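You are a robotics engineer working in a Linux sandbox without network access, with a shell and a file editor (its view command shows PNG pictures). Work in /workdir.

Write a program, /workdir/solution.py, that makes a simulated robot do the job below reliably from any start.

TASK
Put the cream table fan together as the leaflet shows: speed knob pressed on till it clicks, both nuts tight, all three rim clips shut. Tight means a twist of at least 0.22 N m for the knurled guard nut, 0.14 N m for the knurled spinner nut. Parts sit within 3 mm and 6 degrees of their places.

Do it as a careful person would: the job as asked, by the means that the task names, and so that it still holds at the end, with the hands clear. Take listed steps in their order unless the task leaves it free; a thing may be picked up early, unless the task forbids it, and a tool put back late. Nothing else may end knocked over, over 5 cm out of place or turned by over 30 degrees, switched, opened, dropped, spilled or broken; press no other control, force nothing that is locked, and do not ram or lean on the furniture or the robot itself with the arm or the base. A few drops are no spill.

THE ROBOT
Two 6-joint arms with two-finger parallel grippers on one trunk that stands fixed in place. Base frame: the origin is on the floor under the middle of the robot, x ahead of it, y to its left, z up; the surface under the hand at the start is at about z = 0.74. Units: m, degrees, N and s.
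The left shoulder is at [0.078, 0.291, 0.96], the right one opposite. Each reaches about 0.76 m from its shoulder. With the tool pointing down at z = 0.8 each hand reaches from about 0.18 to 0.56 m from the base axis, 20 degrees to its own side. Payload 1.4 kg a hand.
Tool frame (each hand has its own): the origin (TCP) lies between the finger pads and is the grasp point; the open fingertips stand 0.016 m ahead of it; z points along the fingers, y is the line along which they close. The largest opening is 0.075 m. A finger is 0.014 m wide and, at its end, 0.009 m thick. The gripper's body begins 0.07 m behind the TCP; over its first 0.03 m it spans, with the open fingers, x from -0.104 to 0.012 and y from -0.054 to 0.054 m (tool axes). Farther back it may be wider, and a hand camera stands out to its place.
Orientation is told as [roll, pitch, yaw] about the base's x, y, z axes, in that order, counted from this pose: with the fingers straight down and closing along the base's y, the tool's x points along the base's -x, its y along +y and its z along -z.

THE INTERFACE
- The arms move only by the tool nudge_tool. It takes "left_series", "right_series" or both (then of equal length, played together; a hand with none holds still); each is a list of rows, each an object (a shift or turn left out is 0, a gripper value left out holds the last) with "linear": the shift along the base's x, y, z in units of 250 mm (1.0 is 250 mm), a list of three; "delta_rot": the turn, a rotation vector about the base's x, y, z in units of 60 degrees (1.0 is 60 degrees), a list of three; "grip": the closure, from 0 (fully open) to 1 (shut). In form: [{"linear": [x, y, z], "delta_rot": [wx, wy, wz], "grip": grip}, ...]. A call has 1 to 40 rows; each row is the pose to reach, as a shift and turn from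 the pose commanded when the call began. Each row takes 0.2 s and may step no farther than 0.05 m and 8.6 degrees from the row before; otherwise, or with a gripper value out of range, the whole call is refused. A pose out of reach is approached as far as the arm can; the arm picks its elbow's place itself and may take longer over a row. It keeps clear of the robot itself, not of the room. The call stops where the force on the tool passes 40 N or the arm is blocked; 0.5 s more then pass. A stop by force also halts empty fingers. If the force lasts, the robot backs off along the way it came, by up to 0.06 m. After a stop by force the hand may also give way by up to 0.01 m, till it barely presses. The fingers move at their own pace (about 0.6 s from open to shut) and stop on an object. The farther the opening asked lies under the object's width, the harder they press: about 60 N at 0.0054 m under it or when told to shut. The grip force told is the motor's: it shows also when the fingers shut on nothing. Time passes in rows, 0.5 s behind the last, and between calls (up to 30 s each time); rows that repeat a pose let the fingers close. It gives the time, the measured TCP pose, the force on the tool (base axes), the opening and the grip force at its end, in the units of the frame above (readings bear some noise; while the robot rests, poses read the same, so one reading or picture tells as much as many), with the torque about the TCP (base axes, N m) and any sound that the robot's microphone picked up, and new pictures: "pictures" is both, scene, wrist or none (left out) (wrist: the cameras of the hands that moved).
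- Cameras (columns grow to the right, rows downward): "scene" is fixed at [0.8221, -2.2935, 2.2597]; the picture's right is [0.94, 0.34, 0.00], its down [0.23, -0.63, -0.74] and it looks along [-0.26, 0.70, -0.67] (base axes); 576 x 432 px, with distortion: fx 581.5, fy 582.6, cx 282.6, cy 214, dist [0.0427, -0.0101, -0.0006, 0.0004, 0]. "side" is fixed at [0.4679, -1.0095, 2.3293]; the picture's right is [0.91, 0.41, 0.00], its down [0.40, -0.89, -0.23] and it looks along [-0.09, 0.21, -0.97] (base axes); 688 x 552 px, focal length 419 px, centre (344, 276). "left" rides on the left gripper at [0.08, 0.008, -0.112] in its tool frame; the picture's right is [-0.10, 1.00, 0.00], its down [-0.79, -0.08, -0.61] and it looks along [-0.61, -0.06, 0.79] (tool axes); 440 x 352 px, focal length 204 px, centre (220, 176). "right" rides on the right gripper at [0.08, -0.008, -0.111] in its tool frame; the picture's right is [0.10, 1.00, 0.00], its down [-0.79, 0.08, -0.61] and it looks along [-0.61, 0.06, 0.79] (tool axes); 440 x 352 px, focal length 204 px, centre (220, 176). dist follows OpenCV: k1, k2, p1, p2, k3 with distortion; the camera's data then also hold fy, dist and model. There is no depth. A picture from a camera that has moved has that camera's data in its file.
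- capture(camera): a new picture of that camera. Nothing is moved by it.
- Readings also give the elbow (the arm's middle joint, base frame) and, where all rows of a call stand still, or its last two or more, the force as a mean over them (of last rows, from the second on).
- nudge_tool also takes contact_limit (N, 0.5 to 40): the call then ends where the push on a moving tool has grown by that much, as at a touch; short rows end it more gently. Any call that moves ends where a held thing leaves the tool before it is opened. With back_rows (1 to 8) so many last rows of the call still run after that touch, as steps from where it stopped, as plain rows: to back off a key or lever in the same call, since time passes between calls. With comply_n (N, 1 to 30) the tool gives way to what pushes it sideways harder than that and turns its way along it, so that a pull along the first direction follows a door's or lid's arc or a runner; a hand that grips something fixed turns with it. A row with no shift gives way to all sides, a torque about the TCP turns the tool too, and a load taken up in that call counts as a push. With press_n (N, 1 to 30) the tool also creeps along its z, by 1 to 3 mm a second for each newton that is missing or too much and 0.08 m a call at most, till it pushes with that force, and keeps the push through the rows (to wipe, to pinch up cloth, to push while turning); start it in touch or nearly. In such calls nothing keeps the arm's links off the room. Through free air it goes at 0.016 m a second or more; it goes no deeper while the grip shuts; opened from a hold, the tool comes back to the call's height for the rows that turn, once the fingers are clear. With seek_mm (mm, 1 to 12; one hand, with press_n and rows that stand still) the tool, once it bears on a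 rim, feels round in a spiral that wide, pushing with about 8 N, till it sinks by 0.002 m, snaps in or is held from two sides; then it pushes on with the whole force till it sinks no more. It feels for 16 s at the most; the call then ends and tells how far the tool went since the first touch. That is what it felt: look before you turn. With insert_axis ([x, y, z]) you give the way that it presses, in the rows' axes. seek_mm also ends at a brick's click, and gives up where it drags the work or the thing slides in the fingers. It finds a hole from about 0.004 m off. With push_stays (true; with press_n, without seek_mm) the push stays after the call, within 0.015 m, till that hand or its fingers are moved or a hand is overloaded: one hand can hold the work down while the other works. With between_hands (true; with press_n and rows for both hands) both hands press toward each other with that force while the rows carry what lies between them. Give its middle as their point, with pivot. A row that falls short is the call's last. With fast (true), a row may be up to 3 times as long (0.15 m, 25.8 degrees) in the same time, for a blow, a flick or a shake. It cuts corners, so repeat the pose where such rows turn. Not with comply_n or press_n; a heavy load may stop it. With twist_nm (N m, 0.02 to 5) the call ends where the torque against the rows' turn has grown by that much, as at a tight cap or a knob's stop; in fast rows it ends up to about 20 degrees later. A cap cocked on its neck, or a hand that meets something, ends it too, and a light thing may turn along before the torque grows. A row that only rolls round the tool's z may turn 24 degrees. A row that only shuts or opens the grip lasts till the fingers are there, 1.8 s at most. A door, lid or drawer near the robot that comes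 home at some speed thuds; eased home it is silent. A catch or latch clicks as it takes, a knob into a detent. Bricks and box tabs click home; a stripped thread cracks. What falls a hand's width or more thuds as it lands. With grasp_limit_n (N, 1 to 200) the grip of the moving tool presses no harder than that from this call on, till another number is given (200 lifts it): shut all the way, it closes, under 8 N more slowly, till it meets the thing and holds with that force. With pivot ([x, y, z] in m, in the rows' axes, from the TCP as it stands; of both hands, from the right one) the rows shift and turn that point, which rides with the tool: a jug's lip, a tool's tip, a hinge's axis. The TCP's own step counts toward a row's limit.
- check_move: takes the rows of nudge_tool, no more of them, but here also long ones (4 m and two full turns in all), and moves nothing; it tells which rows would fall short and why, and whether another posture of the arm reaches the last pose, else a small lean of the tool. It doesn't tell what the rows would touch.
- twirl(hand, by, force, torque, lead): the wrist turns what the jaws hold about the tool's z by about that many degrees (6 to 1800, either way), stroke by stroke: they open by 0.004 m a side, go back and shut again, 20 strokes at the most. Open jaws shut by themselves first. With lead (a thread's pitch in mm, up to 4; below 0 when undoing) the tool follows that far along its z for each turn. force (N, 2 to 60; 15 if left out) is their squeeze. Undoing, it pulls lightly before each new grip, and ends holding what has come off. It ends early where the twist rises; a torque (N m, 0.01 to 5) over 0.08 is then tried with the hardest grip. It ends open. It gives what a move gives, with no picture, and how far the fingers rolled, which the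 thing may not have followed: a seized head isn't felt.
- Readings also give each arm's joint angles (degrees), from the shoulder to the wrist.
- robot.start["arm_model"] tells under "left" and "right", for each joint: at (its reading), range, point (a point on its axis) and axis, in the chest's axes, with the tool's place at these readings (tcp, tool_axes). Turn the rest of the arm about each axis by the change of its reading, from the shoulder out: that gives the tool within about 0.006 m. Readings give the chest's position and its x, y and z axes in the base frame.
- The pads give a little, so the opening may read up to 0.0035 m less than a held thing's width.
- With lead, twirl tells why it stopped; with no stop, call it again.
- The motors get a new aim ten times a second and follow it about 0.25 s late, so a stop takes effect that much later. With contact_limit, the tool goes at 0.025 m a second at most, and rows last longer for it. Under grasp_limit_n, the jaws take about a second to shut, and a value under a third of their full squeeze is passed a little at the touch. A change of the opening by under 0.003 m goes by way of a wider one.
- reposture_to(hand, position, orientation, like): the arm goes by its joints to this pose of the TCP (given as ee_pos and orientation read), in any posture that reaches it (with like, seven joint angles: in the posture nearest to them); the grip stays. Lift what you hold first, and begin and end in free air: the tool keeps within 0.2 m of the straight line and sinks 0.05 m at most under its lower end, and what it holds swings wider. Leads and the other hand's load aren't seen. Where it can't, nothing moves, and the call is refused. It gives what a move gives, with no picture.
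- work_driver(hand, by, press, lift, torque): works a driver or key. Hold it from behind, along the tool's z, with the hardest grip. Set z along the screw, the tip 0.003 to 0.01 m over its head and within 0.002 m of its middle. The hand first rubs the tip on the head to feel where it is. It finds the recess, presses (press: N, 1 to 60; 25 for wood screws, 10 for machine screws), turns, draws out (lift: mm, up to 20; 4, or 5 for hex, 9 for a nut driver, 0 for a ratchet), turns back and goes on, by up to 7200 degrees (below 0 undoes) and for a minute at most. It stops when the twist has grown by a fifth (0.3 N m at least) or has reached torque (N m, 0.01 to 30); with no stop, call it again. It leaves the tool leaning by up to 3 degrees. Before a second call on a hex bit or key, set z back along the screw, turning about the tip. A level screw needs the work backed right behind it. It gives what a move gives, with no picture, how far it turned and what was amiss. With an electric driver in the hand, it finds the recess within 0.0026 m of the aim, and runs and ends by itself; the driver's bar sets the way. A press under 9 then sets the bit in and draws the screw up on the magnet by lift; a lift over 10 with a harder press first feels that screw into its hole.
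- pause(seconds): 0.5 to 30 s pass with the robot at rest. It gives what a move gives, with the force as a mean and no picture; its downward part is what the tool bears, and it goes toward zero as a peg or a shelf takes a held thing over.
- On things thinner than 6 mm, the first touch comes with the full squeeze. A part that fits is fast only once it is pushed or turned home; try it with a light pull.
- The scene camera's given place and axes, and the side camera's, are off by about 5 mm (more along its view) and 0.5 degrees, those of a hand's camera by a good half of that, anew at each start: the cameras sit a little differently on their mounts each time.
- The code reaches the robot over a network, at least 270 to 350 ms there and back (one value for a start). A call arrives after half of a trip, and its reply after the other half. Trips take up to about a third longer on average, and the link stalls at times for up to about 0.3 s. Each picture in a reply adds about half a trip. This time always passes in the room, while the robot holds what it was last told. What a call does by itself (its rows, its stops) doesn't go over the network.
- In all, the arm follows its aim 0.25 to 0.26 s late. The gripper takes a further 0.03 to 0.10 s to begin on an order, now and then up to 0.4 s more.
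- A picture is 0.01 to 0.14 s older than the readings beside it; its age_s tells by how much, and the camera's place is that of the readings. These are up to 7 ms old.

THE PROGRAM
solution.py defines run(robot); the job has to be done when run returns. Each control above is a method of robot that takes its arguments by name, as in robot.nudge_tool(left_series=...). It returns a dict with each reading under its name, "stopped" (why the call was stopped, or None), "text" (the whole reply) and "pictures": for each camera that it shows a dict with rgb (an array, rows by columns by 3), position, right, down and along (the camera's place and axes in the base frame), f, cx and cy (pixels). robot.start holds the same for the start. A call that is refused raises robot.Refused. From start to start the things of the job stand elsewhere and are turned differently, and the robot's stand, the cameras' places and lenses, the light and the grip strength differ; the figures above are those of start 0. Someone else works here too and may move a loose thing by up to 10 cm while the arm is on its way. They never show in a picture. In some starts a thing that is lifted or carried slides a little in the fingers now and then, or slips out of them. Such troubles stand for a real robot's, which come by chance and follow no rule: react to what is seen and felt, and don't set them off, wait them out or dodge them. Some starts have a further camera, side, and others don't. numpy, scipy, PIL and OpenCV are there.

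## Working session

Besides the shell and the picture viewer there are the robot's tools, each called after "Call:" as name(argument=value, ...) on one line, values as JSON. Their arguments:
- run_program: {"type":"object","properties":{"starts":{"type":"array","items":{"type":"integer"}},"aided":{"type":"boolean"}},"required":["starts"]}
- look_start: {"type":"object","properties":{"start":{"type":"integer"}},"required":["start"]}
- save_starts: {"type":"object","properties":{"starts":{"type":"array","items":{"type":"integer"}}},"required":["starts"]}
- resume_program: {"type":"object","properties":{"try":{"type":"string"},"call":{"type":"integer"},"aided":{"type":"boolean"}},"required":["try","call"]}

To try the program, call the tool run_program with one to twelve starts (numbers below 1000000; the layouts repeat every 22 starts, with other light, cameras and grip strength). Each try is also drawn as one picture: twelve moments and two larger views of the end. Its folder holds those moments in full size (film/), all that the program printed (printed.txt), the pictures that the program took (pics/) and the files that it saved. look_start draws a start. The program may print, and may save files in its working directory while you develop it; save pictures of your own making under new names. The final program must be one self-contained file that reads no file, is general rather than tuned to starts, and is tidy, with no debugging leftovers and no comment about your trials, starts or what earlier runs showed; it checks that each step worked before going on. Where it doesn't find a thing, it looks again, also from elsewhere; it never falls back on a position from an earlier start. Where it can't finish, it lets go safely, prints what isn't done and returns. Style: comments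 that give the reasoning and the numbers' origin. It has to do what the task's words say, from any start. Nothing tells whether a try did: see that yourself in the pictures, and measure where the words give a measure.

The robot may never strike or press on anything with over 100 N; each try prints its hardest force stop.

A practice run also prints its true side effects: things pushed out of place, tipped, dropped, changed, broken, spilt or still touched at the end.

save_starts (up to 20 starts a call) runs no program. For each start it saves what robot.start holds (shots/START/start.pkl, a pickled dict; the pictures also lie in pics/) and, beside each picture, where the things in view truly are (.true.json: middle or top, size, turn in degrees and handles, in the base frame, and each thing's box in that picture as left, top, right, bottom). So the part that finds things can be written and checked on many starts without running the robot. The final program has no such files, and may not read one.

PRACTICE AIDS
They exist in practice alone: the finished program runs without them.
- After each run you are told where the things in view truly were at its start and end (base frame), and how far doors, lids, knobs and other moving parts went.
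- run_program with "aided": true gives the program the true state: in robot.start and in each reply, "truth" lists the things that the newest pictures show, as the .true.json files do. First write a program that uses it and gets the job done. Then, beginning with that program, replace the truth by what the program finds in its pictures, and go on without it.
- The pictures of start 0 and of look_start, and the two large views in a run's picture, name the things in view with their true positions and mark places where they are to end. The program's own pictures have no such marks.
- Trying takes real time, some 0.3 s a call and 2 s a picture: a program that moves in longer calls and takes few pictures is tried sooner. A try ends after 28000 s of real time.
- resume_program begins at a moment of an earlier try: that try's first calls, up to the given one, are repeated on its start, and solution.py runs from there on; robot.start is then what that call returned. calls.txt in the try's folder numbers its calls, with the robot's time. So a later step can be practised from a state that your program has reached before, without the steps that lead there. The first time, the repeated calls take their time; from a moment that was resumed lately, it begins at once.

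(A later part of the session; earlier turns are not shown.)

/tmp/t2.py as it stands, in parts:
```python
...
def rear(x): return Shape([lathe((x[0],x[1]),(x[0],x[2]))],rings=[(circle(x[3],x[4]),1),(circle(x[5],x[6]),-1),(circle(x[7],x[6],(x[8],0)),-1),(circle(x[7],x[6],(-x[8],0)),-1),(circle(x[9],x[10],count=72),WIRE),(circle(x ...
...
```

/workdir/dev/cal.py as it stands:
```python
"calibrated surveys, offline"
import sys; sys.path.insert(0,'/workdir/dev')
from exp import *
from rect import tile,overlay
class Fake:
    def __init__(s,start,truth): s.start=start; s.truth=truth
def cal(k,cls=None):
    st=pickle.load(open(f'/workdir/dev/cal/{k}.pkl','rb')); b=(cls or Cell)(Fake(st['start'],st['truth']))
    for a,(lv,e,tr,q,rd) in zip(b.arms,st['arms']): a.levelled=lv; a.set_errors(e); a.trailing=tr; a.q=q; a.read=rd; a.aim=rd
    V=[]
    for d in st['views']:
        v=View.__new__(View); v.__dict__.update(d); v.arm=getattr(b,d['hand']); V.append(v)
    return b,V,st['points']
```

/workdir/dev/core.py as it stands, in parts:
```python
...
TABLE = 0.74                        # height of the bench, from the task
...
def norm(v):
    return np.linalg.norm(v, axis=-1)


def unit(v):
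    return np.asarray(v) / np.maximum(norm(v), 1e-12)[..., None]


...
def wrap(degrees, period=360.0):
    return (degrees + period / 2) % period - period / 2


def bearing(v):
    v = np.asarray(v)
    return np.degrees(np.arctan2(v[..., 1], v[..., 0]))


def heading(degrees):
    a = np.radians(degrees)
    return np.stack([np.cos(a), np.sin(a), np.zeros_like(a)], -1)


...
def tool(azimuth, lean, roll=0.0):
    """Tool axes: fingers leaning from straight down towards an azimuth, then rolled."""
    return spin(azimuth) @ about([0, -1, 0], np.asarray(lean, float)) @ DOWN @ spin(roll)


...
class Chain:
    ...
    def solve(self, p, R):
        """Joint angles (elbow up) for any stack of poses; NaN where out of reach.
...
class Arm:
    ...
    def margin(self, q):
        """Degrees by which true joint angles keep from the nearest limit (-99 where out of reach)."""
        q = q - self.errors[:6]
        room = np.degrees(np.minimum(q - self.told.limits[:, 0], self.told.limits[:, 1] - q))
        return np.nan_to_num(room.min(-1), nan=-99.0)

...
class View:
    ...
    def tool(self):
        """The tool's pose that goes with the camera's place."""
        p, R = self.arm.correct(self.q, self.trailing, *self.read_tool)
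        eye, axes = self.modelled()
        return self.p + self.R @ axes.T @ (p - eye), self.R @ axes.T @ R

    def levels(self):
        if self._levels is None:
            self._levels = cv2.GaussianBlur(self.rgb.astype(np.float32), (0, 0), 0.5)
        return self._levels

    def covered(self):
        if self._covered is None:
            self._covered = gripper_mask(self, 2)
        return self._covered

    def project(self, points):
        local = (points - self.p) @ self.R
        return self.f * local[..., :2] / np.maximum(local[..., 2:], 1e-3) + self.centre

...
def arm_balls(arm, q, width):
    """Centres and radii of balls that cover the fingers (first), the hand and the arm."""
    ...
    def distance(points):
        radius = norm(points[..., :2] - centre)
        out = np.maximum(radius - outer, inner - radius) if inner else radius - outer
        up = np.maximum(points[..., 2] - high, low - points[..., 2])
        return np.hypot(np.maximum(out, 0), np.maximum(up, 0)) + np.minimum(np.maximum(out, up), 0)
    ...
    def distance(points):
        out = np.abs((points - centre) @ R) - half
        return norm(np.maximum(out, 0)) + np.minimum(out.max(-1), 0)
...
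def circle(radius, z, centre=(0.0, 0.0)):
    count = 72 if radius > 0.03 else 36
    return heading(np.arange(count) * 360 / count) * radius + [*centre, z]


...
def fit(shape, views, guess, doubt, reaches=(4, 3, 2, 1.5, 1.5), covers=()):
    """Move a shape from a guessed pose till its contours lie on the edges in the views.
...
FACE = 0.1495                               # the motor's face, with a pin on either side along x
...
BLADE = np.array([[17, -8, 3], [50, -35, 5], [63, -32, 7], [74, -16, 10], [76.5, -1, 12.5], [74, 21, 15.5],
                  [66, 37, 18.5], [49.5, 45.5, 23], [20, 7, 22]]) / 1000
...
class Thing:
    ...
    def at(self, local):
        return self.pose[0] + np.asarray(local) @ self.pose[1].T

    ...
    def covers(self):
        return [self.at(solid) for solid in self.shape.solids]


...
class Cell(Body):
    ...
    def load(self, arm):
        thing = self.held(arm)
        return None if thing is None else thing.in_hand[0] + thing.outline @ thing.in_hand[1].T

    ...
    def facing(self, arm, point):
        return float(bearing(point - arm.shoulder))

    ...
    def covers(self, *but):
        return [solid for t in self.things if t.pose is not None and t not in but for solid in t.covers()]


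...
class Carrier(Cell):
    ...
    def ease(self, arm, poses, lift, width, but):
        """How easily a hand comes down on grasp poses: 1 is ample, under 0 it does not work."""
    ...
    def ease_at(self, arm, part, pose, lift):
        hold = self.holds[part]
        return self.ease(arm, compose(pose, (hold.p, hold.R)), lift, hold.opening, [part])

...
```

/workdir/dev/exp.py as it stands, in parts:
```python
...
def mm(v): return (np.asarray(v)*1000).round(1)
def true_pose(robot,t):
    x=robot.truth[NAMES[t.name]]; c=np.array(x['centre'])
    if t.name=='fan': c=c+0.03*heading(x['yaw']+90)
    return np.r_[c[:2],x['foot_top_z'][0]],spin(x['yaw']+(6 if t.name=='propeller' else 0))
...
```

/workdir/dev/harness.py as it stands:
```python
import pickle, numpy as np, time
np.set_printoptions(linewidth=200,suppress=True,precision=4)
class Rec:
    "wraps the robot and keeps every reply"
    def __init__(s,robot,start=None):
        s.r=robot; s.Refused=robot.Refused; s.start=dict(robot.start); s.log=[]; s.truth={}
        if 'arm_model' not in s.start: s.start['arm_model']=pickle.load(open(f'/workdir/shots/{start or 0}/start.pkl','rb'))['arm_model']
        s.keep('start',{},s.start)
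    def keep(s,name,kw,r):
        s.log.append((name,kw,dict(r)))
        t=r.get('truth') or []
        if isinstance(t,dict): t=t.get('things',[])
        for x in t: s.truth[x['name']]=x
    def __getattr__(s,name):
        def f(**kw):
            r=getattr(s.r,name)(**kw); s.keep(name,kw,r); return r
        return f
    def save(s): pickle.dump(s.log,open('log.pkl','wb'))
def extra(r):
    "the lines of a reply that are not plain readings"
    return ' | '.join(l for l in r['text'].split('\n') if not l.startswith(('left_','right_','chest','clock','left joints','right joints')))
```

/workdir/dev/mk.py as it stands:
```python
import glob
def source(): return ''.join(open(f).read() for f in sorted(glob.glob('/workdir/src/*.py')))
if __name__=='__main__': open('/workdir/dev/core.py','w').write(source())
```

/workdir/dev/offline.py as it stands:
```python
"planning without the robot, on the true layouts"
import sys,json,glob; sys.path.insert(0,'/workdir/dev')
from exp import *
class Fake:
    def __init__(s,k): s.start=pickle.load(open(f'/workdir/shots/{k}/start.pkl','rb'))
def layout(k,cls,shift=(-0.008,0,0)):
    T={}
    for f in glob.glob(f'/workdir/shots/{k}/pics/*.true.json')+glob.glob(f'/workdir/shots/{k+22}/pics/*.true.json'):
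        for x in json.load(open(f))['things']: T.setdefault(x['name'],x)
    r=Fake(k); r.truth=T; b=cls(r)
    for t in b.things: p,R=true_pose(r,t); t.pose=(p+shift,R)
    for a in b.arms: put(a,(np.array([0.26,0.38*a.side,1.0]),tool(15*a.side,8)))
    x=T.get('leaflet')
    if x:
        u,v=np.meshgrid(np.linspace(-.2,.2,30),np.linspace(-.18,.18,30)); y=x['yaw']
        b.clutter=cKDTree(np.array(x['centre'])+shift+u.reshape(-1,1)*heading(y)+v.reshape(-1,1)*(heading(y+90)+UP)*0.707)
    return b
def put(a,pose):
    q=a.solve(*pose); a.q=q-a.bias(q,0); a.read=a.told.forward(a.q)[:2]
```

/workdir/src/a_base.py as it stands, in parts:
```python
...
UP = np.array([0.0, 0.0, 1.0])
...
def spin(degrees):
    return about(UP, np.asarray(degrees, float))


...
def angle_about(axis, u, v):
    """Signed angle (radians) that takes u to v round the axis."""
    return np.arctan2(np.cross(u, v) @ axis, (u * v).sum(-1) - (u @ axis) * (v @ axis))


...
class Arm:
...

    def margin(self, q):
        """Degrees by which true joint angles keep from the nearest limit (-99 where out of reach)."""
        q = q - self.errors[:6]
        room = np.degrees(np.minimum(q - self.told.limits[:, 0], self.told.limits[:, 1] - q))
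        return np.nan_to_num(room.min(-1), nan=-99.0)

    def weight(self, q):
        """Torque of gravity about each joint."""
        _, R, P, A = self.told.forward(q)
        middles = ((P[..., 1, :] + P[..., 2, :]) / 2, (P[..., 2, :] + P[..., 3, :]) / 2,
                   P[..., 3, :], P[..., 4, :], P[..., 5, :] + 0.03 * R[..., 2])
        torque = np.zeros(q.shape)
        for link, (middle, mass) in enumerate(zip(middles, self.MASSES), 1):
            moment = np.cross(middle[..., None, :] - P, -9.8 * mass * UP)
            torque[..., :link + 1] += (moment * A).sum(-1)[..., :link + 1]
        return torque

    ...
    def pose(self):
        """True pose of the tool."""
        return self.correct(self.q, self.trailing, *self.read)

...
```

View /workdir/pics/a.png

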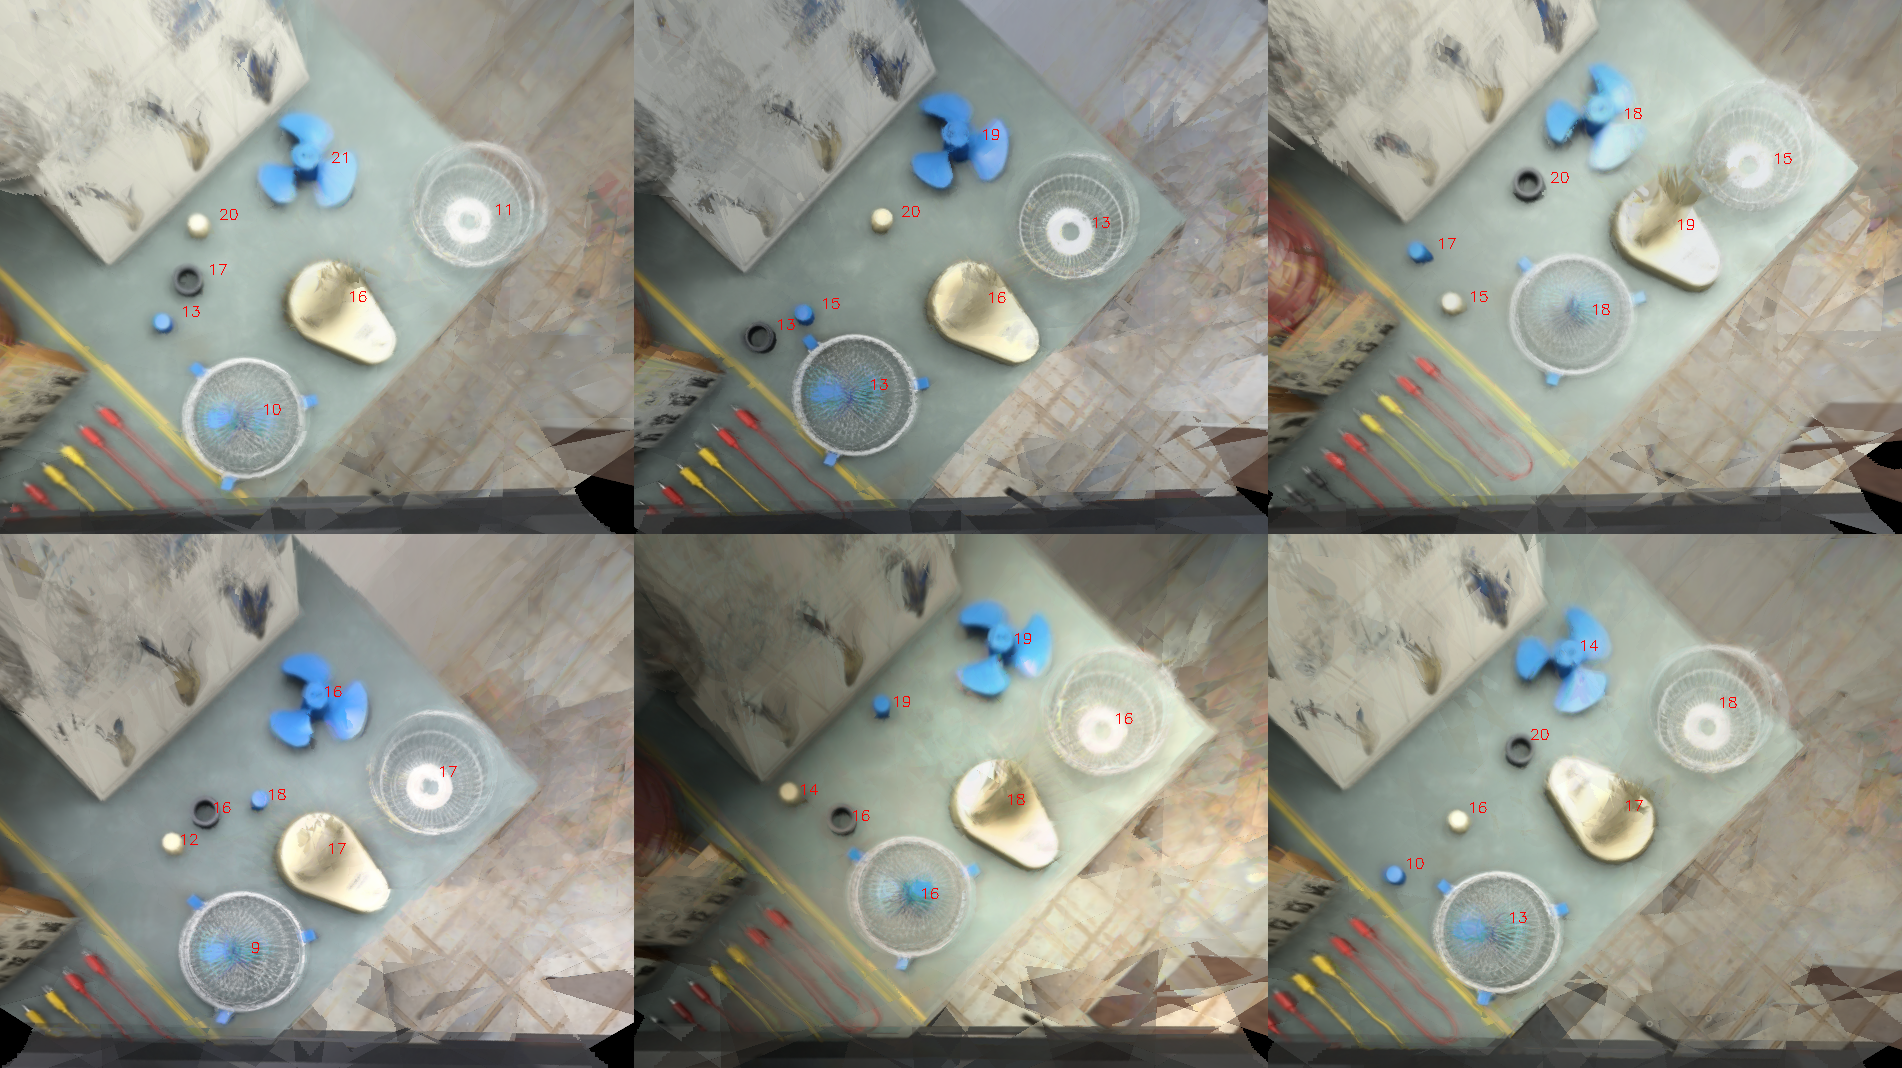

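```bash
cd /workdir && cat > /tmp/o2.py <<'E'
import sys; sys.path.insert(0,'/workdir/dev')
from offline import *
from steps import *
b=layout(3,D); a=b.right
d=np.arange(0.5,0.85,0.002)
for roll in (0,30,60,90):
  out=[]
  for lean in (40,45,50,55,60,65,70,75):
    R=tool(15,lean,roll); tip=a.shoulder*[1,1,0]+d[:,None]*heading(15)+(TABLE+0.016)*UP
    q=a.solve(tip-R@[0.004,0,0.016],np.broadcast_to(R,(len(d),3,3))); m=a.margin(q)
    c,r=arm_balls(a,q[m>5][-1],0.06); low=(c[:,2]-r)[FINGER_COUNT:].min()-TABLE
    out.append('%d: %.3f/%.3f (%.3f)'%(lean,d[m>5].max(),d[m>20].max(),low))
  print(roll,*out,sep='  ')
for k in range(22):
    b=layout(k,D); P=b.propeller; v=P.p-b.right.shoulder
    e=[b.ease_at(x,P,P.pose,0.04)[:,b.holds[P].allowed].max() for x in b.arms]
    e2=[b.ease_at(x,P,P.pose,0.02).max() for x in b.arms]
    print(k,'dist r %.3f l %.3f'%(norm(v[:2]),norm((P.p-b.left.shoulder)[:2])),'blade rel',round(wrap(P.yaw-bearing(v)-180,120)),np.round(e,2),np.round(e2,2),'fan off line %.3f'%np.cross(unit(v*[1,1,0]),b.fan.p-b.right.shoulder)[2],'rear off %.3f'%np.cross(unit(v*[1,1,0]),b.rear.p-b.right.shoulder)[2])
E
python3 /tmp/o2.py
```

```text
0  40: 0.662/0.662 (0.050)  45: 0.682/0.682 (0.037)  50: 0.700/0.700 (0.023)  55: 0.718/0.716 (0.009)  60: 0.732/0.730 (-0.005)  65: 0.744/0.744 (-0.019)  70: 0.754/0.754 (-0.032)  75: 0.762/0.762 (-0.046)
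30  40: 0.668/0.666 (0.055)  45: 0.686/0.686 (0.042)  50: 0.704/0.704 (0.029)  55: 0.720/0.720 (0.016)  60: 0.734/0.734 (0.002)  65: 0.746/0.746 (-0.012)  70: 0.756/0.754 (-0.025)  75: 0.762/0.762 (-0.038)
60  40: 0.680/0.678 (0.052)  45: 0.698/0.696 (0.044)  50: 0.714/0.714 (0.037)  55: 0.728/0.728 (0.029)  60: 0.740/0.740 (0.020)  65: 0.750/0.750 (0.012)  70: 0.758/0.756 (0.001)  75: 0.762/0.760 (-0.011)
90  40: 0.698/0.696 (0.046)  45: 0.714/0.712 (0.038)  50: 0.728/0.726 (0.030)  55: 0.740/0.738 (0.021)  60: 0.750/0.748 (0.012)  65: 0.756/0.756 (0.003)  70: 0.762/0.758 (-0.005)  75: 0.762/0.758 (-0.014)
0 dist r 0.648 l 0.673 blade rel 31 [ 1.   -0.35] [1. 1.] fan off line 0.065 rear off -0.189
1 dist r 0.669 l 0.677 blade rel -41 [1.   0.23] [1.   0.51] fan off line 0.061 rear off -0.131
2 dist r 0.671 l 0.715 blade rel 49 [0.3  0.09] [0.3 1. ] fan off line 0.082 rear off -0.104
3 dist r 0.695 l 0.748 blade rel 7 [-5.2  -1.61] [-5.2  -0.37] fan off line -0.018 rear off -0.189
4 dist r 0.668 l 0.707 blade rel 51 [0.3  0.28] [0.3  0.92] fan off line 0.058 rear off -0.115
5 dist r 0.653 l 0.667 blade rel 45 [1. 1.] [1. 1.] fan off line 0.097 rear off -0.103
6 dist r 0.671 l 0.715 blade rel 49 [0.3 1. ] [0.31 1.  ] fan off line 0.092 rear off -0.121
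7 dist r 0.691 l 0.754 blade rel 57 [-5.2  -0.08] [-5.2   0.91] fan off line 0.100 rear off -0.096
8 dist r 0.684 l 0.750 blade rel 21 [-5.2   0.25] [-5.2   0.65] fan off line 0.078 rear off -0.092
9 dist r 0.698 l 0.778 blade rel -52 [-5.2 -0.9] [-5.2   0.45] fan off line 0.078 rear off -0.112
10 dist r 0.724 l 0.722 blade rel -5 [-5.2 -5.2] [-5.2 -5.2] fan off line 0.039 rear off -0.154
11 dist r 0.671 l 0.715 blade rel 49 [0.3  0.24] [0.3  0.75] fan off line 0.078 rear off -0.109
12 dist r 0.718 l 0.731 blade rel 48 [-5.2  -0.73] [-5.2  -0.73] fan off line 0.072 rear off -0.119
13 dist r 0.673 l 0.727 blade rel -57 [-5.2   0.31] [-5.2   0.31] fan off line -0.002 rear off -0.209
14 dist r 0.671 l 0.715 blade rel 49 [-0.09 -0.08] [-0.09  0.98] fan off line 0.084 rear off -0.084
15 dist r 0.671 l 0.715 blade rel 49 [ 0.3  -0.23] [0.3  0.51] fan off line 0.099 rear off -0.094
16 dist r 0.671 l 0.715 blade rel 49 [-1.28  1.  ] [0.02 1.  ] fan off line 0.093 rear off -0.130
17 dist r 0.664 l 0.687 blade rel -5 [ 1.   -1.61] [1. 1.] fan off line -0.054 rear off -0.241
18 dist r 0.716 l 0.812 blade rel 57 [-5.2  -0.83] [-5.2  -0.83] fan off line 0.033 rear off -0.129
19 dist r 0.647 l 0.646 blade rel -38 [ 1.   -0.26] [1.   0.85] fan off line 0.030 rear off -0.165
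20 dist r 0.693 l 0.764 blade rel 53 [-5.2 -0.1] [-5.2 -0.1] fan off line 0.042 rear off -0.148
21 dist r 0.690 l 0.779 blade rel -27 [-5.2  -0.87] [-5.2  1. ] fan off line 0.120 rear off -0.059
```

```bash
cd /workdir && python3 - <<'E'
s=open('src/a_base.py').read()
old=s[s.index("    def margin(self, q):"):s.index("    def weight(self, q):")]
new='''    def margin(self, q):
        """Degrees by which true joint angles keep from the nearest limit (-99 where out of reach).

        The straight arm is a limit too: each mm of reach that is left counts as 1.5 degrees."""
        P, A = self.told.points, self.told.axes
        upper, fore = P[2] - P[1], P[3] - P[2]
        bend = q[..., 2] - self.told.home[2] + angle_about(A[1], upper, fore)
        reach = 1500 * (norm(upper) + norm(fore)) * (1 - np.cos(bend / 2))
        q = q - self.errors[:6]
        room = np.degrees(np.minimum(q - self.told.limits[:, 0], self.told.limits[:, 1] - q))
        return np.nan_to_num(np.minimum(room.min(-1), reach), nan=-99.0)

'''
open('src/a_base.py','w').write(s.replace(old,new))
E
python3 dev/mk.py; cat > /tmp/o3.py <<'E'
import sys; sys.path.insert(0,'/workdir/dev')
from offline import *
from steps import *
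def drags(b,arm):
    P=b.propeller
    az,lean,roll,blade=(x.ravel() for x in np.meshgrid(b.facing(arm,P.p)+np.arange(-70,71,10.),np.arange(30,66,5.),[0,-45,45,-90,90],[0,120,240]))
    R=tool(az,lean,roll); spot=P.at(spin(blade)@[0.058,0.0,0.011]); p=spot+0.005*UP-R@[0,0,0.013]
    e=b.ease(arm,(p,R),0.025,0,[P]); k=np.argmax(e-0.002*lean-0.0005*abs(roll))
    return '%.2f %d %d %d'%(e[k],az[k]-b.facing(arm,P.p),lean[k],roll[k]) if e[k]>0 else '-'
for k in range(22):
    b=layout(k,D); P=b.propeller; out=[]
    for st in range(2):
        e=[b.ease_at(x,P,P.pose,0.03)[:,b.holds[P].allowed].max() for x in b.arms]
        out.append('pinch %5.2f %5.2f drag L %-16s R %-16s'%(*np.maximum(e,-1),drags(b,b.left),drags(b,b.right)))
        b.rear.pose=(b.fan.at([0,0,FACE]),b.fan.pose[1])
    print('%2d'%k,' || '.join(out))
E
python3 /tmp/o3.py
```

```text
 0 pinch  1.00 -0.35 drag L 1.00 -20 40 0    R 1.00 10 30 0     || pinch  1.00  0.51 drag L 1.00 -20 40 0    R 1.00 10 30 0    
 1 pinch  0.31  0.00 drag L 1.00 -10 35 0    R 1.00 -10 35 45   || pinch  0.31  0.25 drag L 1.00 -10 35 0    R 1.00 9 45 0     
 2 pinch -0.01  0.09 drag L 1.00 -10 45 0    R 1.00 10 40 0     || pinch -0.01  0.42 drag L 1.00 -10 45 0    R 1.00 -10 40 0   
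 3 pinch -1.00 -1.00 drag L 0.48 20 50 -90   R 0.10 -30 60 45   || pinch -1.00 -1.00 drag L 0.48 -10 50 90   R -               
 4 pinch  0.30  0.28 drag L 1.00 -9 45 0     R 1.00 -40 35 45   || pinch  0.30 -0.15 drag L 1.00 -9 45 0     R 1.00 9 40 0     
 5 pinch  0.82  0.59 drag L 1.00 -20 35 0    R 1.00 -10 35 0    || pinch  0.82  0.67 drag L 1.00 -20 35 0    R 1.00 -10 35 0   
 6 pinch  0.00  0.57 drag L 1.00 0 45 0      R 1.00 10 40 0     || pinch -0.18  0.43 drag L 1.00 -10 45 0    R 1.00 -10 40 0   
 7 pinch -1.00 -0.02 drag L 1.00 -30 55 45   R 1.00 10 45 0     || pinch -1.00  0.22 drag L 0.82 -30 55 45   R 1.00 -10 45 0   
 8 pinch -1.00  0.25 drag L 1.00 10 50 -90   R 1.00 20 40 0     || pinch -1.00  0.29 drag L 1.00 10 50 -90   R 1.00 20 40 0    
 9 pinch -1.00 -0.90 drag L 0.44 20 50 -90   R 1.00 30 45 -45   || pinch -1.00 -0.99 drag L 0.20 -30 60 90   R 1.00 10 50 0    
10 pinch -1.00 -1.00 drag L 1.00 -30 50 45   R 1.00 30 45 -45   || pinch -1.00 -1.00 drag L 1.00 -10 55 45   R -               
11 pinch  0.00  0.24 drag L 1.00 0 45 0      R 1.00 10 40 0     || pinch -0.18  0.24 drag L 0.99 -10 45 0    R 1.00 0 40 0     
12 pinch -1.00 -0.20 drag L 1.00 -9 50 0     R 0.97 0 50 -45    || pinch -1.00 -0.20 drag L 1.00 -9 50 0     R 1.00 40 55 -45  
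13 pinch -1.00  0.31 drag L 0.87 -9 40 -90   R 1.00 -20 45 0    || pinch -1.00 -1.00 drag L 0.64 -19 45 -90  R -               
14 pinch -0.18 -0.08 drag L 1.00 0 45 0      R 1.00 0 40 0      || pinch -0.18  0.44 drag L 1.00 0 45 0      R 1.00 -10 40 0   
15 pinch -0.00 -0.23 drag L 1.00 -10 45 0    R 1.00 0 40 0      || pinch -0.00  0.42 drag L 1.00 -20 50 -45  R 1.00 -10 40 0   
16 pinch -0.16  1.00 drag L 1.00 -10 45 0    R 1.00 20 40 0     || pinch -0.16  0.43 drag L 1.00 -10 45 0    R 1.00 -10 40 0   
17 pinch  0.77 -1.00 drag L 1.00 -30 45 0    R 1.00 -40 45 -45  || pinch  0.69 -1.00 drag L 1.00 -10 50 0    R 0.55 -40 50 -45 
18 pinch -1.00 -0.19 drag L -                R 0.20 -30 45 45   || pinch -1.00 -0.19 drag L -                R -               
19 pinch  1.00 -0.26 drag L 1.00 -29 30 0    R 1.00 -40 40 45   || pinch  1.00  0.22 drag L 1.00 -9 45 0     R 1.00 29 55 45   
20 pinch -1.00 -0.10 drag L 1.00 -10 55 45   R 1.00 -20 40 45   || pinch -1.00 -1.00 drag L 0.94 -20 55 45   R 0.71 30 50 0    
21 pinch -1.00 -0.00 drag L 0.19 -30 60 45   R 1.00 20 40 0     || pinch -1.00 -0.00 drag L -                R 1.00 20 40 0    
```

```bash
cd /workdir && cat > /tmp/o4.py <<'E'
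import sys,time; sys.path.insert(0,'/workdir/dev')
from offline import *
from steps import *
for k in (3,13,18,20,10,9):
    b=layout(k,D); P=b.propeller; p0=P.p; rear=b.rear.pose
    xs=np.arange(0.02,-0.101,-0.015); ys=np.arange(0.075,-0.091,-0.015)
    print('layout',k,'   y:',' '.join('%4d'%round(1000*y) for y in ys)); t0=time.time()
    for x in xs:
        row=[]
        for y in ys:
            s=p0+[x,y,0]; b.rear.pose=rear
            free=min(t.distance(s+circle(0.077,h)).min() for t in b.things if t is not P for h in (0.005,0.02))
            free=min(free,b.clutter.query(s+circle(0.077,0.01))[0].min())
            if free<0.008: row.append('   .'); continue
            b.rear.pose=(b.fan.at([0,0,FACE]),b.fan.pose[1])
            e=[b.ease_at(a,P,(s,P.pose[1]),0.03)[:,b.holds[P].allowed].max() for a in b.arms]
            row.append('%s%3d'%('LR'[int(np.argmax(e))],max(0,100*max(e))))
        print('     x %4d  '%round(1000*x),' '.join(row))
    print(time.time()-t0)
E
python3 /tmp/o4.py
```

```text
layout 3    y:   75   60   45   30   15    0  -15  -30  -45  -60  -75  -90Traceback (most recent call last):
  File "/tmp/o4.py", line 13, in <module>
    free=min(free,b.clutter.query(s+circle(0.077,0.01))[0].min())
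                  ^^^^^^^^^^^^^^^
AttributeError: 'NoneType' object has no attribute 'query'
```

```bash
cd /workdir && sed -i 's/            free=min(free,b.clutter/            if b.clutter: free=min(free,b.clutter/' /tmp/o4.py && python3 /tmp/o4.py
```

```text
layout 3    y:   75   60   45   30   15    0  -15  -30  -45  -60  -75  -90
     x   20   L  0 L  0 L  0 L  0 L  0 L  0 L  0 R  0 R  0 R  0    .    .
     x    5      . L  0 L  0 R  0 R  0 R  0 R  0 R  0 R  0 R  0    .    .
     x  -10      .    . R  0 R  0 R  0 R  0 R  0 R  0 R  0    .    .    .
     x  -25      .    .    .    . R  0 R  0 R  0 R  0    .    .    .    .
     x  -40      .    .    .    . L  0 L  0    .    .    .    .    .    .
     x  -55      .    .    .    .    .    .    .    .    .    .    .    .
     x  -70   L 95    .    .    .    .    .    .    .    .    .    .    .
     x  -85   L 41    .    .    .    .    .    .    .    .    .    .    .
     x -100   L 87    .    .    .    .    .    .    .    .    .    .    .
0.5383119583129883
layout 13    y:   75   60   45   30   15    0  -15  -30  -45  -60  -75  -90
     x   20   L 21 L  0 R  0 R  0 R  0 R  0 R  0 R  0 R  0 R  0 R  0    .
     x    5      .    .    .    . R  0 R  0 R  0 R  0 R  0 R  0 R 21    .
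     x  -10      .    .    .    .    . R  0 R  0 R  0 R  0 R  0    .    .
     x  -25      .    .    .    .    .    . R  0    .    .    .    .    .
     x  -40      .    .    .    .    .    .    .    .    .    .    .    .
     x  -55   L 98 L 64    .    .    .    .    .    .    .    .    .    .
     x  -70   L 70 L 46    .    .    .    .    .    .    .    .    .    .
     x  -85   L 64 L 13    .    .    .    .    .    .    .    .    .    .
     x -100   L 42    .    .    .    .    .    .    .    .    .    .    .
0.8238546848297119
layout 18    y:   75   60   45   30   15    0  -15  -30  -45  -60  -75  -90
     x   20   L  0 L  0 L  0 L  0 L  0 L  0 L  0 L  0    .    .    .    .
     x    5   L  0 L  0 L  0 L  0 L  0 L  0 L  0    .    .    .    .    .
     x  -10   L  0 L  0 L  0 R  0 R  0 R  0 R  0    .    .    .    .    .
     x  -25   R  0 R  0 R  0 R  0 R  0 R  0    .    .    .    .    .    .
     x  -40   R  0 R  0 R  0 R  0 R  0 R  0    .    .    .    .    .    .
     x  -55   R  0 R  0 R  0 R  0 R  0    .    .    .    .    .    .    .
     x  -70   L  0 R  0 R  0 R  0 R  0    .    .    .    .    .    .    .
     x  -85      . L  0 L  0 R  0 R  0    .    .    .    .    .    .    .
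     x -100      .    .    .    .    .    .    .    .    .    .    .    .
0.5378093719482422
layout 20    y:   75   60   45   30   15    0  -15  -30  -45  -60  -75  -90
     x   20   L  0 L  0 L  0 L  0 R  0 R  0 R  0 R  0 R  0 R  0 R  5    .
     x    5   L  0 R  0 R  0 R  0 R  0 R  0 R  0 R  0 R  0 R  3    .    .
     x  -10      . R  0 R  0 R  0 R  0 R  0 R  0 R  0 R 13    .    .    .
     x  -25      .    . R  0 R  0 R  0 R  0 R  0 R  0    .    .    .    .
     x  -40      .    .    . L  0 R  0 R  0 R  0 R  0    .    .    .    .
     x  -55      .    .    . L  0 L  0 R  0 R  0    .    .    .    .    .
     x  -70      .    .    . R  0 L  0 R  0 R  0    .    .    .    .    .
     x  -85      .    .    .    .    .    .    .    .    .    .    .    .
     x -100      .    .    .    .    .    .    .    .    .    .    .    .
0.729485273361206
layout 10    y:   75   60   45   30   15    0  -15  -30  -45  -60  -75  -90
     x   20   L 11 L  0 L  0 L  0 L  0 L  0 L  0 L  0 L  0 L  0    .    .
     x    5   L 30 L 30 L 26 L  0 L  0 L  0 L  0 L  0 R  0    .    .    .
     x  -10   L 94 L 56 L 30 L  0 L  0 R  0 R  0 R  0 R  0    .    .    .
     x  -25   L100 L100 L100 L 74 L 31 L  0 L  0 L  0    .    .    .    .
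     x  -40      .    .    .    . L100 L 74 L 37 L  0    .    .    .    .
     x  -55      .    .    .    .    . L100 L 62 R  0    .    .    .    .
     x  -70      .    .    .    .    .    .    .    .    .    .    .    .
     x  -85      .    .    .    .    .    .    .    .    .    .    .    .
     x -100      .    .    .    .    .    .    .    .    .    .    .    .
0.49212098121643066
layout 9    y:   75   60   45   30   15    0  -15  -30  -45  -60  -75  -90
     x   20   L  0 L  0 L  0 L  0 L  0 L  0 L  0 L  0 L  0    .    .    .
     x    5   L  0 L  0 L  0 L  0 R  0 R  0 R  0 R 30    .    .    .    .
     x  -10   R  0 R  0 R  0 R  0 R  0 R  0 R 30    .    .    .    .    .
     x  -25   R  0 R  0 R  0 R  0 R  0 R 28    .    .    .    .    .    .
     x  -40   L 30 L  0 R  0 R  0 R  0    .    .    .    .    .    .    .
     x  -55   L 31 L  0 R  0 R  1 R 17    .    .    .    .    .    .    .
     x  -70   L 39 R  0 R  0 R  0 R  0    .    .    .    .    .    .    .
     x  -85   L  4 L  0 R  0 R  0    .    .    .    .    .    .    .    .
     x -100   R  0 R  0    .    .    .    .    .    .    .    .    .    .
1.0709941387176514
```

```bash
cd /workdir && sed -i 's/^            b.rear.pose=(b.fan.at.*$//; s/for k in (3,13,18,20,10,9)/for k in (3,13,18,20,12,21)/' /tmp/o4.py && python3 - <<'E'
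s=open('/tmp/o4.py').read()
s=s.replace("e=[b.ease_at(a,P,(s,P.pose[1]),0.03)[:,b.holds[P].allowed].max() for a in b.arms]","E=[b.ease_at(a,P,(s,P.pose[1]),0.03) for a in b.arms]; e=[x[:,b.holds[P].allowed].max() for x in E]; top=max(x.max() for x in E)")
s=s.replace("row.append('%s%3d'%('LR'[int(np.argmax(e))],max(0,100*max(e))))","row.append('%s%2d/%2d'%('LR'[int(np.argmax(e))],max(0,99*max(e)),max(0,99*top)))").replace("'   .'","'     .'").replace("'%4d'%round(1000*y)","'%6d'%round(1000*y)").replace("np.arange(0.02,-0.101,-0.015)","np.arange(0.0,-0.091,-0.015)").replace("np.arange(0.075,-0.091,-0.015)","np.arange(0.06,-0.076,-0.015)")
open('/tmp/o4.py','w').write(s)
E
python3 /tmp/o4.py
```

```text
layout 3    y:     60     45     30     15      0    -15    -30    -45    -60    -75
     x    0   L 0/ 0 R 0/ 0 R 0/ 0 R 0/ 0 R 0/ 0 R 0/ 0 R 0/ 0 R 0/ 0 R 0/ 0      .
     x  -15        .      . R 0/30 R 0/30 R30/30 R30/30 R 0/ 0 R30/30      .      .
     x  -30        .      .      . L 0/54 R15/32 R65/65      .      .      .      .
     x  -45        .      .      . R 0/39      .      .      .      .      .      .
     x  -60        .      .      .      .      .      .      .      .      .      .
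     x  -75        .      .      .      .      .      .      .      .      .      .
     x  -90        .      .      .      .      .      .      .      .      .      .
0.27576565742492676
layout 13    y:     60     45     30     15      0    -15    -30    -45    -60    -75
     x    0        .      .      . R 0/30 R30/30 R28/28 R17/17 R 0/ 0 R87/87      .
     x  -15        .      .      .      .      . R58/58 R36/36 R48/48 R53/53      .
     x  -30        .      .      .      .      .      .      .      .      .      .
     x  -45        .      .      .      .      .      .      .      .      .      .
     x  -60   L96/97 L42/99      .      .      .      .      .      .      .      .
     x  -75   L69/99      .      .      .      .      .      .      .      .      .
     x  -90        .      .      .      .      .      .      .      .      .      .
0.3700737953186035
layout 18    y:     60     45     30     15      0    -15    -30    -45    -60    -75
     x    0   L 0/ 0 L 0/ 0 L 0/ 0 L 0/ 0 R 0/ 0 R 0/ 0      .      .      .      .
     x  -15   L 0/ 0 R 0/ 0 R 0/ 0 R 0/ 0 R 0/ 0      .      .      .      .      .
     x  -30   R 0/ 0 R 0/ 0 R 0/ 0 R 0/ 0 R 0/ 0      .      .      .      .      .
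     x  -45   R 0/ 8 R 0/27 R 0/ 0 R 0/ 0      .      .      .      .      .      .
     x  -60   R 0/30 R 0/40 R 0/30 R 0/ 9      .      .      .      .      .      .
     x  -75   L 0/88 R 0/60 R 1/67 R30/39      .      .      .      .      .      .
     x  -90   L 0/99 R 0/99 R26/51      .      .      .      .      .      .      .
0.38114237785339355
layout 20    y:     60     45     30     15      0    -15    -30    -45    -60    -75
     x    0   R 0/ 0 R 0/ 0 R 0/ 7 R 0/ 0 R 0/ 0 R18/18 R 0/ 0 R 0/ 0 R 0/10      .
     x  -15        . R 0/ 0 R 0/14 R 0/ 0 R 0/ 0 R 0/ 0 R 3/ 3 R 0/36      .      .
     x  -30        . L 0/ 0 R 0/ 4 R 0/ 0 R 0/ 0 R 0/ 0 R 0/75      .      .      .
     x  -45        .      . R 0/ 0 L 0/ 0 R 0/ 0 R 0/39 R62/69      .      .      .
     x  -60        .      . L 0/30 L 0/24 R 0/19 R 0/83      .      .      .      .
     x  -75        .      .      . L 0/79 R13/83 R34/95      .      .      .      .
     x  -90        .      .      .      .      .      .      .      .      .      .
0.6047325134277344
layout 12    y:     60     45     30     15      0    -15    -30    -45    -60    -75
     x    0   L30/30 L11/17 L 0/ 0 L 0/ 0 R 0/ 0 R 0/ 0 R 0/ 0      .      .      .
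     x  -15   L30/34 L30/30 L30/30 L29/29 L 0/ 0 R 0/ 0 R 0/ 0      .      .      .
     x  -30   L99/99 L90/92 L47/47 L30/30 L30/30 L12/12      .      .      .      .
     x  -45   L99/99 L99/99 L99/99 L99/99 L53/53 L30/30      .      .      .      .
     x  -60   L99/99 L99/99 L99/99 L99/99 L99/99      .      .      .      .      .
     x  -75   L99/99 L99/99 L99/99      .      .      .      .      .      .      .
     x  -90   L99/99      .      .      .      .      .      .      .      .      .
0.5833382606506348
layout 21    y:     60     45     30     15      0    -15    -30    -45    -60    -75
     x    0   R11/11 R30/30 R15/15 R27/27 R 0/30      .      .      .      .      .
     x  -15   R 0/ 0 R 0/ 0 R 0/18 R 0/69      .      .      .      .      .      .
     x  -30   R 0/ 0 R 0/24 R 0/99      .      .      .      .      .      .      .
     x  -45   R 0/67 R 0/99      .      .      .      .      .      .      .      .
     x  -60   R79/79      .      .      .      .      .      .      .      .      .
     x  -75   R99/99      .      .      .      .      .      .      .      .      .
     x  -90        .      .      .      .      .      .      .      .      .      .
0.2505831718444824
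```

```bash
cd /workdir && cat dev/mk.py && cat > src/d_tint.py <<'E'


# ---------------------------------------------------------------- finding things by their colour

BLUE, LIGHT = np.eye(2)


def tint_at(views, points, mix, covers=()):
    """A mix of blueness and brightness at a table of points: the median over the views, NaN where none sees.

    Glare, and whatever stands higher or lower than the points, falls elsewhere in each view and drops out."""
    seen = []
    for view in views:
        logs = np.log(view.levels() + 12)       # as logarithms, to which the exposure only adds
        image = (mix[0] * (logs[..., 2] - logs[..., 0]) + mix[1] * logs.mean(2)).astype(np.float32)
        image[view.covered()] = np.nan
        for solid in list(covers) + view.others:
            if ((solid - view.p) @ view.R[:, 2]).min() > 0.03:
                cv2.fillConvexPoly(image, cv2.convexHull(view.project(solid).round().astype(np.int32)), np.nan)
        pixels = np.clip(view.project(points), -9, 9999).astype(np.float32)
        seen.append(cv2.remap(image, pixels, None, cv2.INTER_LINEAR, borderValue=np.nan))
    seen = np.sort(seen, 0)
    count = np.isfinite(seen).sum(0, keepdims=True)
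    return (np.take_along_axis(seen, (count - 1) // 2, 0) + np.take_along_axis(seen, count // 2, 0))[0] / 2


class Sign:
    """Level patches at one height of a thing that stand out from their surroundings by a tint."""

    CELL = 0.0025   # of the map in which they are sought: about a pixel at the distance of the bench

    def __init__(self, height, mix, patches, holes=()):
        self.height, self.mix, self.patches, self.holes = height, mix, patches, holes

    def stencil(self, yaw):
        """Masks of the patches, and of them together with a band round them."""
        size = max(norm(patch[:, :2]).max() for patch in self.patches)
        band = int(np.clip(0.7 * size, 0.01, 0.02) / self.CELL)
        half = int(size / self.CELL) + band + 1
        inner = np.zeros((2 * half + 1,) * 2, np.uint8)
        for value, clouds in ((1, self.patches), (0, self.holes)):
            for cloud in clouds:
                cells = (cloud @ spin(yaw).T)[:, 1::-1] / self.CELL + half
                cv2.fillConvexPoly(inner, cv2.convexHull(cells.round().astype(np.int32)), value)
        window = cv2.dilate(inner, cv2.getStructuringElement(cv2.MORPH_ELLIPSE, (2 * band + 1,) * 2))
        return inner.astype(np.float32), window.astype(np.float32)

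    def search(self, views, yaws, allowed):
        """The likeliest places on the bench, best first: likeness (up to 1) and pose of each."""
        x, y = np.meshgrid(np.arange(0.1, 0.95, self.CELL), np.arange(-0.6, 0.6, self.CELL), indexing="ij")
        feet = np.stack([x, y, np.full_like(x, TABLE)], -1)
        image = tint_at(views, feet + self.height * UP, self.mix)
        known = np.isfinite(image).astype(np.float32)
        image = np.nan_to_num(image - np.nanmedian(image))
        total = lambda values, mask: cv2.filter2D(values, -1, mask, borderType=cv2.BORDER_CONSTANT)
        best, best_yaw = np.zeros(x.shape), np.zeros(x.shape)
        for yaw in yaws:
            # The correlation between the stencil and the map, over the cells that were seen.
            inner, window = self.stencil(yaw)
            count = total(known, window) + 1e-3
            share, mean = total(known, inner) / count, total(image, window) / count
            spread = total(image ** 2, window) / count - mean ** 2 + 0.05 ** 2     # a faint likeness is none
            likeness = (total(image, inner) / count - share * mean) / np.sqrt(np.maximum(share * (1 - share) * spread, 1e-6))
            likeness *= count > 0.7 * window.sum()
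            best_yaw[likeness > best] = yaw
            best = np.maximum(best, likeness)
        peaks = (best == cv2.dilate(best, np.ones((11, 11)))) & (best > 0.3)
        peaks[peaks] = allowed(feet[peaks])
        return [(best[peaks][k], (feet[peaks][k], spin(best_yaw[peaks][k]))) for k in np.argsort(-best[peaks])]
E
cat > /tmp/f1.py <<'E'
import sys,time; sys.path.insert(0,'/workdir/dev')
from cal import *
disc=lambda r,c=(0,0):circle(r,0,c)
SIGNS={'fan':Sign(0.02,-BLUE+0.3*LIGHT,[np.r_[disc(0.0626),disc(0.0344,(0,-0.0876))]]),
 'front guard':Sign(0.0565,BLUE,[disc(0.0235)]),
 'propeller':Sign(0.015,BLUE,[disc(0.02)]+[BLADE@spin(a).T for a in (0,120,240)]),
 'rear guard':Sign(0.0015,LIGHT,[disc(0.0364)],[disc(0.0147)]),
 'guard nut':Sign(0.012,-LIGHT,[disc(0.022)]),
 'speed knob':Sign(0.014,BLUE,[disc(0.0133)]),
 'spinner nut':Sign(0.015,-BLUE+0.5*LIGHT,[disc(0.015)])}
for k in map(int,sys.argv[1:]):
    b,V,P=cal(k); t0=time.time()
    for name,s in SIGNS.items():
        t=[x for x in b.things if x.name==name][0]; tp=true_pose(b.robot,t)
        known=[x for x in b.things if x.pose is not None]
        allowed=lambda f:np.min([np.ones(len(f))]+[x.distance(f+0.008*UP) for x in known],0)>0.7*t.radius
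        C=s.search(V,np.arange(0,t.period,10.) if name in('fan','propeller') else [0.],allowed)
        out=[]
        for m,pose in C[:3]:
            ok=norm(pose[0]-tp[0])<0.03
            if ok and name in('front guard','rear guard'): pose=(pose[0],tp[1])
            f=fit(t.shape,V,pose,np.r_[.006,.006,.006,0,0,5*bool(t.period)],reaches=(5,4,3,2,1.5),covers=b.covers(t))
            out.append('%s%.2f s%.2f'%('*' if ok else ' ',m,f.support)+(' d%s y%.0f'%(mm(f.p-pose[0]),wrap(f.yaw-bearing(tp[1][:,0]),t.period or 1)) if ok else ''))
            if ok and t.pose is None: good=f.pose
        t.pose=good
        print(k,'%-12s'%name,' | '.join(out))
    print(round(time.time()-t0))
E
python3 dev/mk.py && python3 /tmp/f1.py 44 46 47 53
```

```text
import glob
def source(): return ''.join(open(f).read() for f in sorted(glob.glob('/workdir/src/*.py')))
if __name__=='__main__': open('/workdir/dev/core.py','w').write(source())
44 fan          *0.82 s0.77 d[-0.9 -2.9  0.9] y-0 |  0.60 s0.16 |  0.58 s0.25
44 front guard  *0.89 s0.79 d[1.1 2.5 2.9] y2 |  0.67 s0.19 |  0.62 s0.20
44 propeller    *0.75 s0.89 d[ 2.8 -2.7 -0.5] y1 |  0.40 s0.15 |  0.39 s0.26
44 rear guard   *0.79 s0.84 d[ 0.2 -1.3 -1.6] y0 |  0.44 s0.19 |  0.40 s0.04
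44 guard nut    *0.78 s0.85 d[ 4.2 -1.5  2.7] y-0 |  0.70 s0.34 |  0.68 s0.30
44 speed knob   *0.85 s0.95 d[ 1.7 -0.6  2.9] y0 |  0.65 s0.37 |  0.52 s0.24
44 spinner nut  *0.84 s0.89 d[-0.5  1.9  0.6] y0 |  0.66 s0.33 |  0.64 s0.28
14
46 fan          *0.86 s0.87 d[-3.9 -1.7  4.6] y2 |  0.61 s0.24 |  0.55 s0.08
46 front guard  *0.87 s0.84 d[0.8 2.6 4.4] y2 |  0.69 s0.23 |  0.67 s0.27
46 propeller    *0.76 s0.91 d[-3.1 -1.8  4.7] y2 |  0.37 s0.23 |  0.36 s0.32
46 rear guard   *0.83 s0.95 d[-4.2 -0.2  4.7] y1 |  0.45 s0.16 |  0.42 s0.21
46 guard nut    *0.78 s0.91 d[ 2.1 -0.2  6.4] y-0 |  0.65 s0.34 |  0.58 s0.39
46 speed knob   *0.90 s0.96 d[ 1.  -0.   5.1] y0 |  0.53 s0.43 |  0.50 s0.35
46 spinner nut  *0.88 s0.96 d[-2.3  1.1  3.9] y0 |  0.64 s0.32 |  0.62 s0.31
15
47 fan           0.62 s0.21 | *0.60 s0.81 d[-3.4 -0.1  2.9] y2 |  0.57 s0.24
47 front guard  *0.78 s0.79 d[ 4.2 -1.2  2.3] y2 |  0.74 s0.13 |  0.65 s0.19
47 propeller    *0.62 s0.86 d[-0.8 -2.5  1.9] y2 |  0.39 s0.24 |  0.39 s0.25
47 rear guard   *0.59 s0.85 d[-3.5  1.6  2.9] y2 |  0.51 s0.19 |  0.43 s0.17
47 guard nut    *0.76 s0.87 d[4.8 0.3 2.3] y0 |  0.68 s0.29 |  0.68 s0.33
47 speed knob   *0.80 s0.96 d[1.2 1.8 1.5] y-0 |  0.69 s0.26 |  0.55 s0.20
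47 spinner nut  *0.81 s0.87 d[-0.8  1.2  0.3] y0 |  0.68 s0.34 |  0.64 s0.28
15
53 fan          *0.63 s0.79 d[-2.  -1.7  0.6] y-0 |  0.54 s0.19 |  0.52 s0.15
53 front guard  *0.92 s0.83 d[ 1.3 -1.7  0. ] y-0 |  0.61 s0.16 |  0.60 s0.14
53 propeller    *0.79 s0.89 d[ 2.1  0.2 -0.6] y0 |  0.38 s0.12 |  0.37 s0.24
53 rear guard   *0.72 s0.88 d[-0.8  0.9  1.2] y-0 |  0.45 s0.16 |  0.39 s0.16
53 guard nut    *0.67 s0.86 d[ 5.9  0.2 -0.2] y-0 |  0.65 s0.14 |  0.63 s0.16
53 speed knob   *0.85 s0.98 d[ 0.6 -0.8 -0.8] y-0 |  0.68 s0.36 |  0.55 s0.22
53 spinner nut  *0.87 s0.90 d[ 1.5  0.8 -1.9] y0 |  0.65 s0.29 |  0.64 s0.28
15
```

```bash
cd /workdir && ls src dev/cal
python3 - <<'E'
import pickle,sys
sys.path.insert(0,'dev')
from harness import extra
for run in ('013_start1','009_start1','021_start1','023_start1','024_start1'):
    L=pickle.load(open(f'/workdir/runs/{run}/log.pkl','rb'))
    W=[(r['right_grip_width'],r['right_grasp_force']) for n,k,r in L if 'clock' in r and r['right_grasp_force']>10]
    print(run,W[:3],W[-3:])
    print({str(r['stopped']) for n,k,r in L[1:]},{extra(r)[:200] for n,k,r in L[1:] if n=='nudge_tool'})
E
```

```text
dev/cal:
44.pkl
45.pkl
46.pkl
47.pkl
48.pkl
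49.pkl
50.pkl
51.pkl
52.pkl
53.pkl
54.pkl

src:
a_base.py
b_calib.py
c_move.py
d_fit.py
d_tint.py
e_shapes.py
f_plan.py
h_carry.py
013_start1 [(0.025, 60.1), (0.0038, 60.4), (0.0038, 60.1)] [(0.0038, 59.5), (0.0038, 60.1), (0.0035, 60.0)]
{'None'} {''}
009_start1 [(0.0252, 59.7), (0.0252, 60.3), (0.0252, 59.9)] [(0.0252, 60.6), (0.0252, 59.9), (0.0252, 60.1)]
{'stopped in row 10 (right hand): it sank and bears again, or is held from two sides; the commanded pose is now the measured one', 'None'} {'', 'the right tool went since the first touch: [-0.0009, -0.0008, -0.0096] | heard: snap | stopped in row 10 (right hand): it sank and bears again, or is held from two sides; the commanded pose is now the'}
021_start1 [(0.0426, 46.0), (0.0426, 45.6), (0.0386, 47.2)] [(0.0381, 46.7), (0.0381, 46.9), (0.0381, 47.1)]
{'None'} {''}
023_start1 [(0.03, 34.6), (0.03, 34.7), (0.03, 35.2)] [(0.0303, 17.3), (0.0306, 17.8), (0.0306, 17.2)]
{'stopped in row 5 (right hand): the torque grew by the amount asked; the commanded pose is now the measured one', 'None'} {'', 'stopped in row 5 (right hand): the torque grew by the amount asked; the commanded pose is now the measured one'}
024_start1 [(0.0487, 46.8), (0.0487, 47.3), (0.0487, 46.4)] [(0.0487, 46.6), (0.0487, 46.3), (0.0487, 46.8)]
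{'None'} {''}
```

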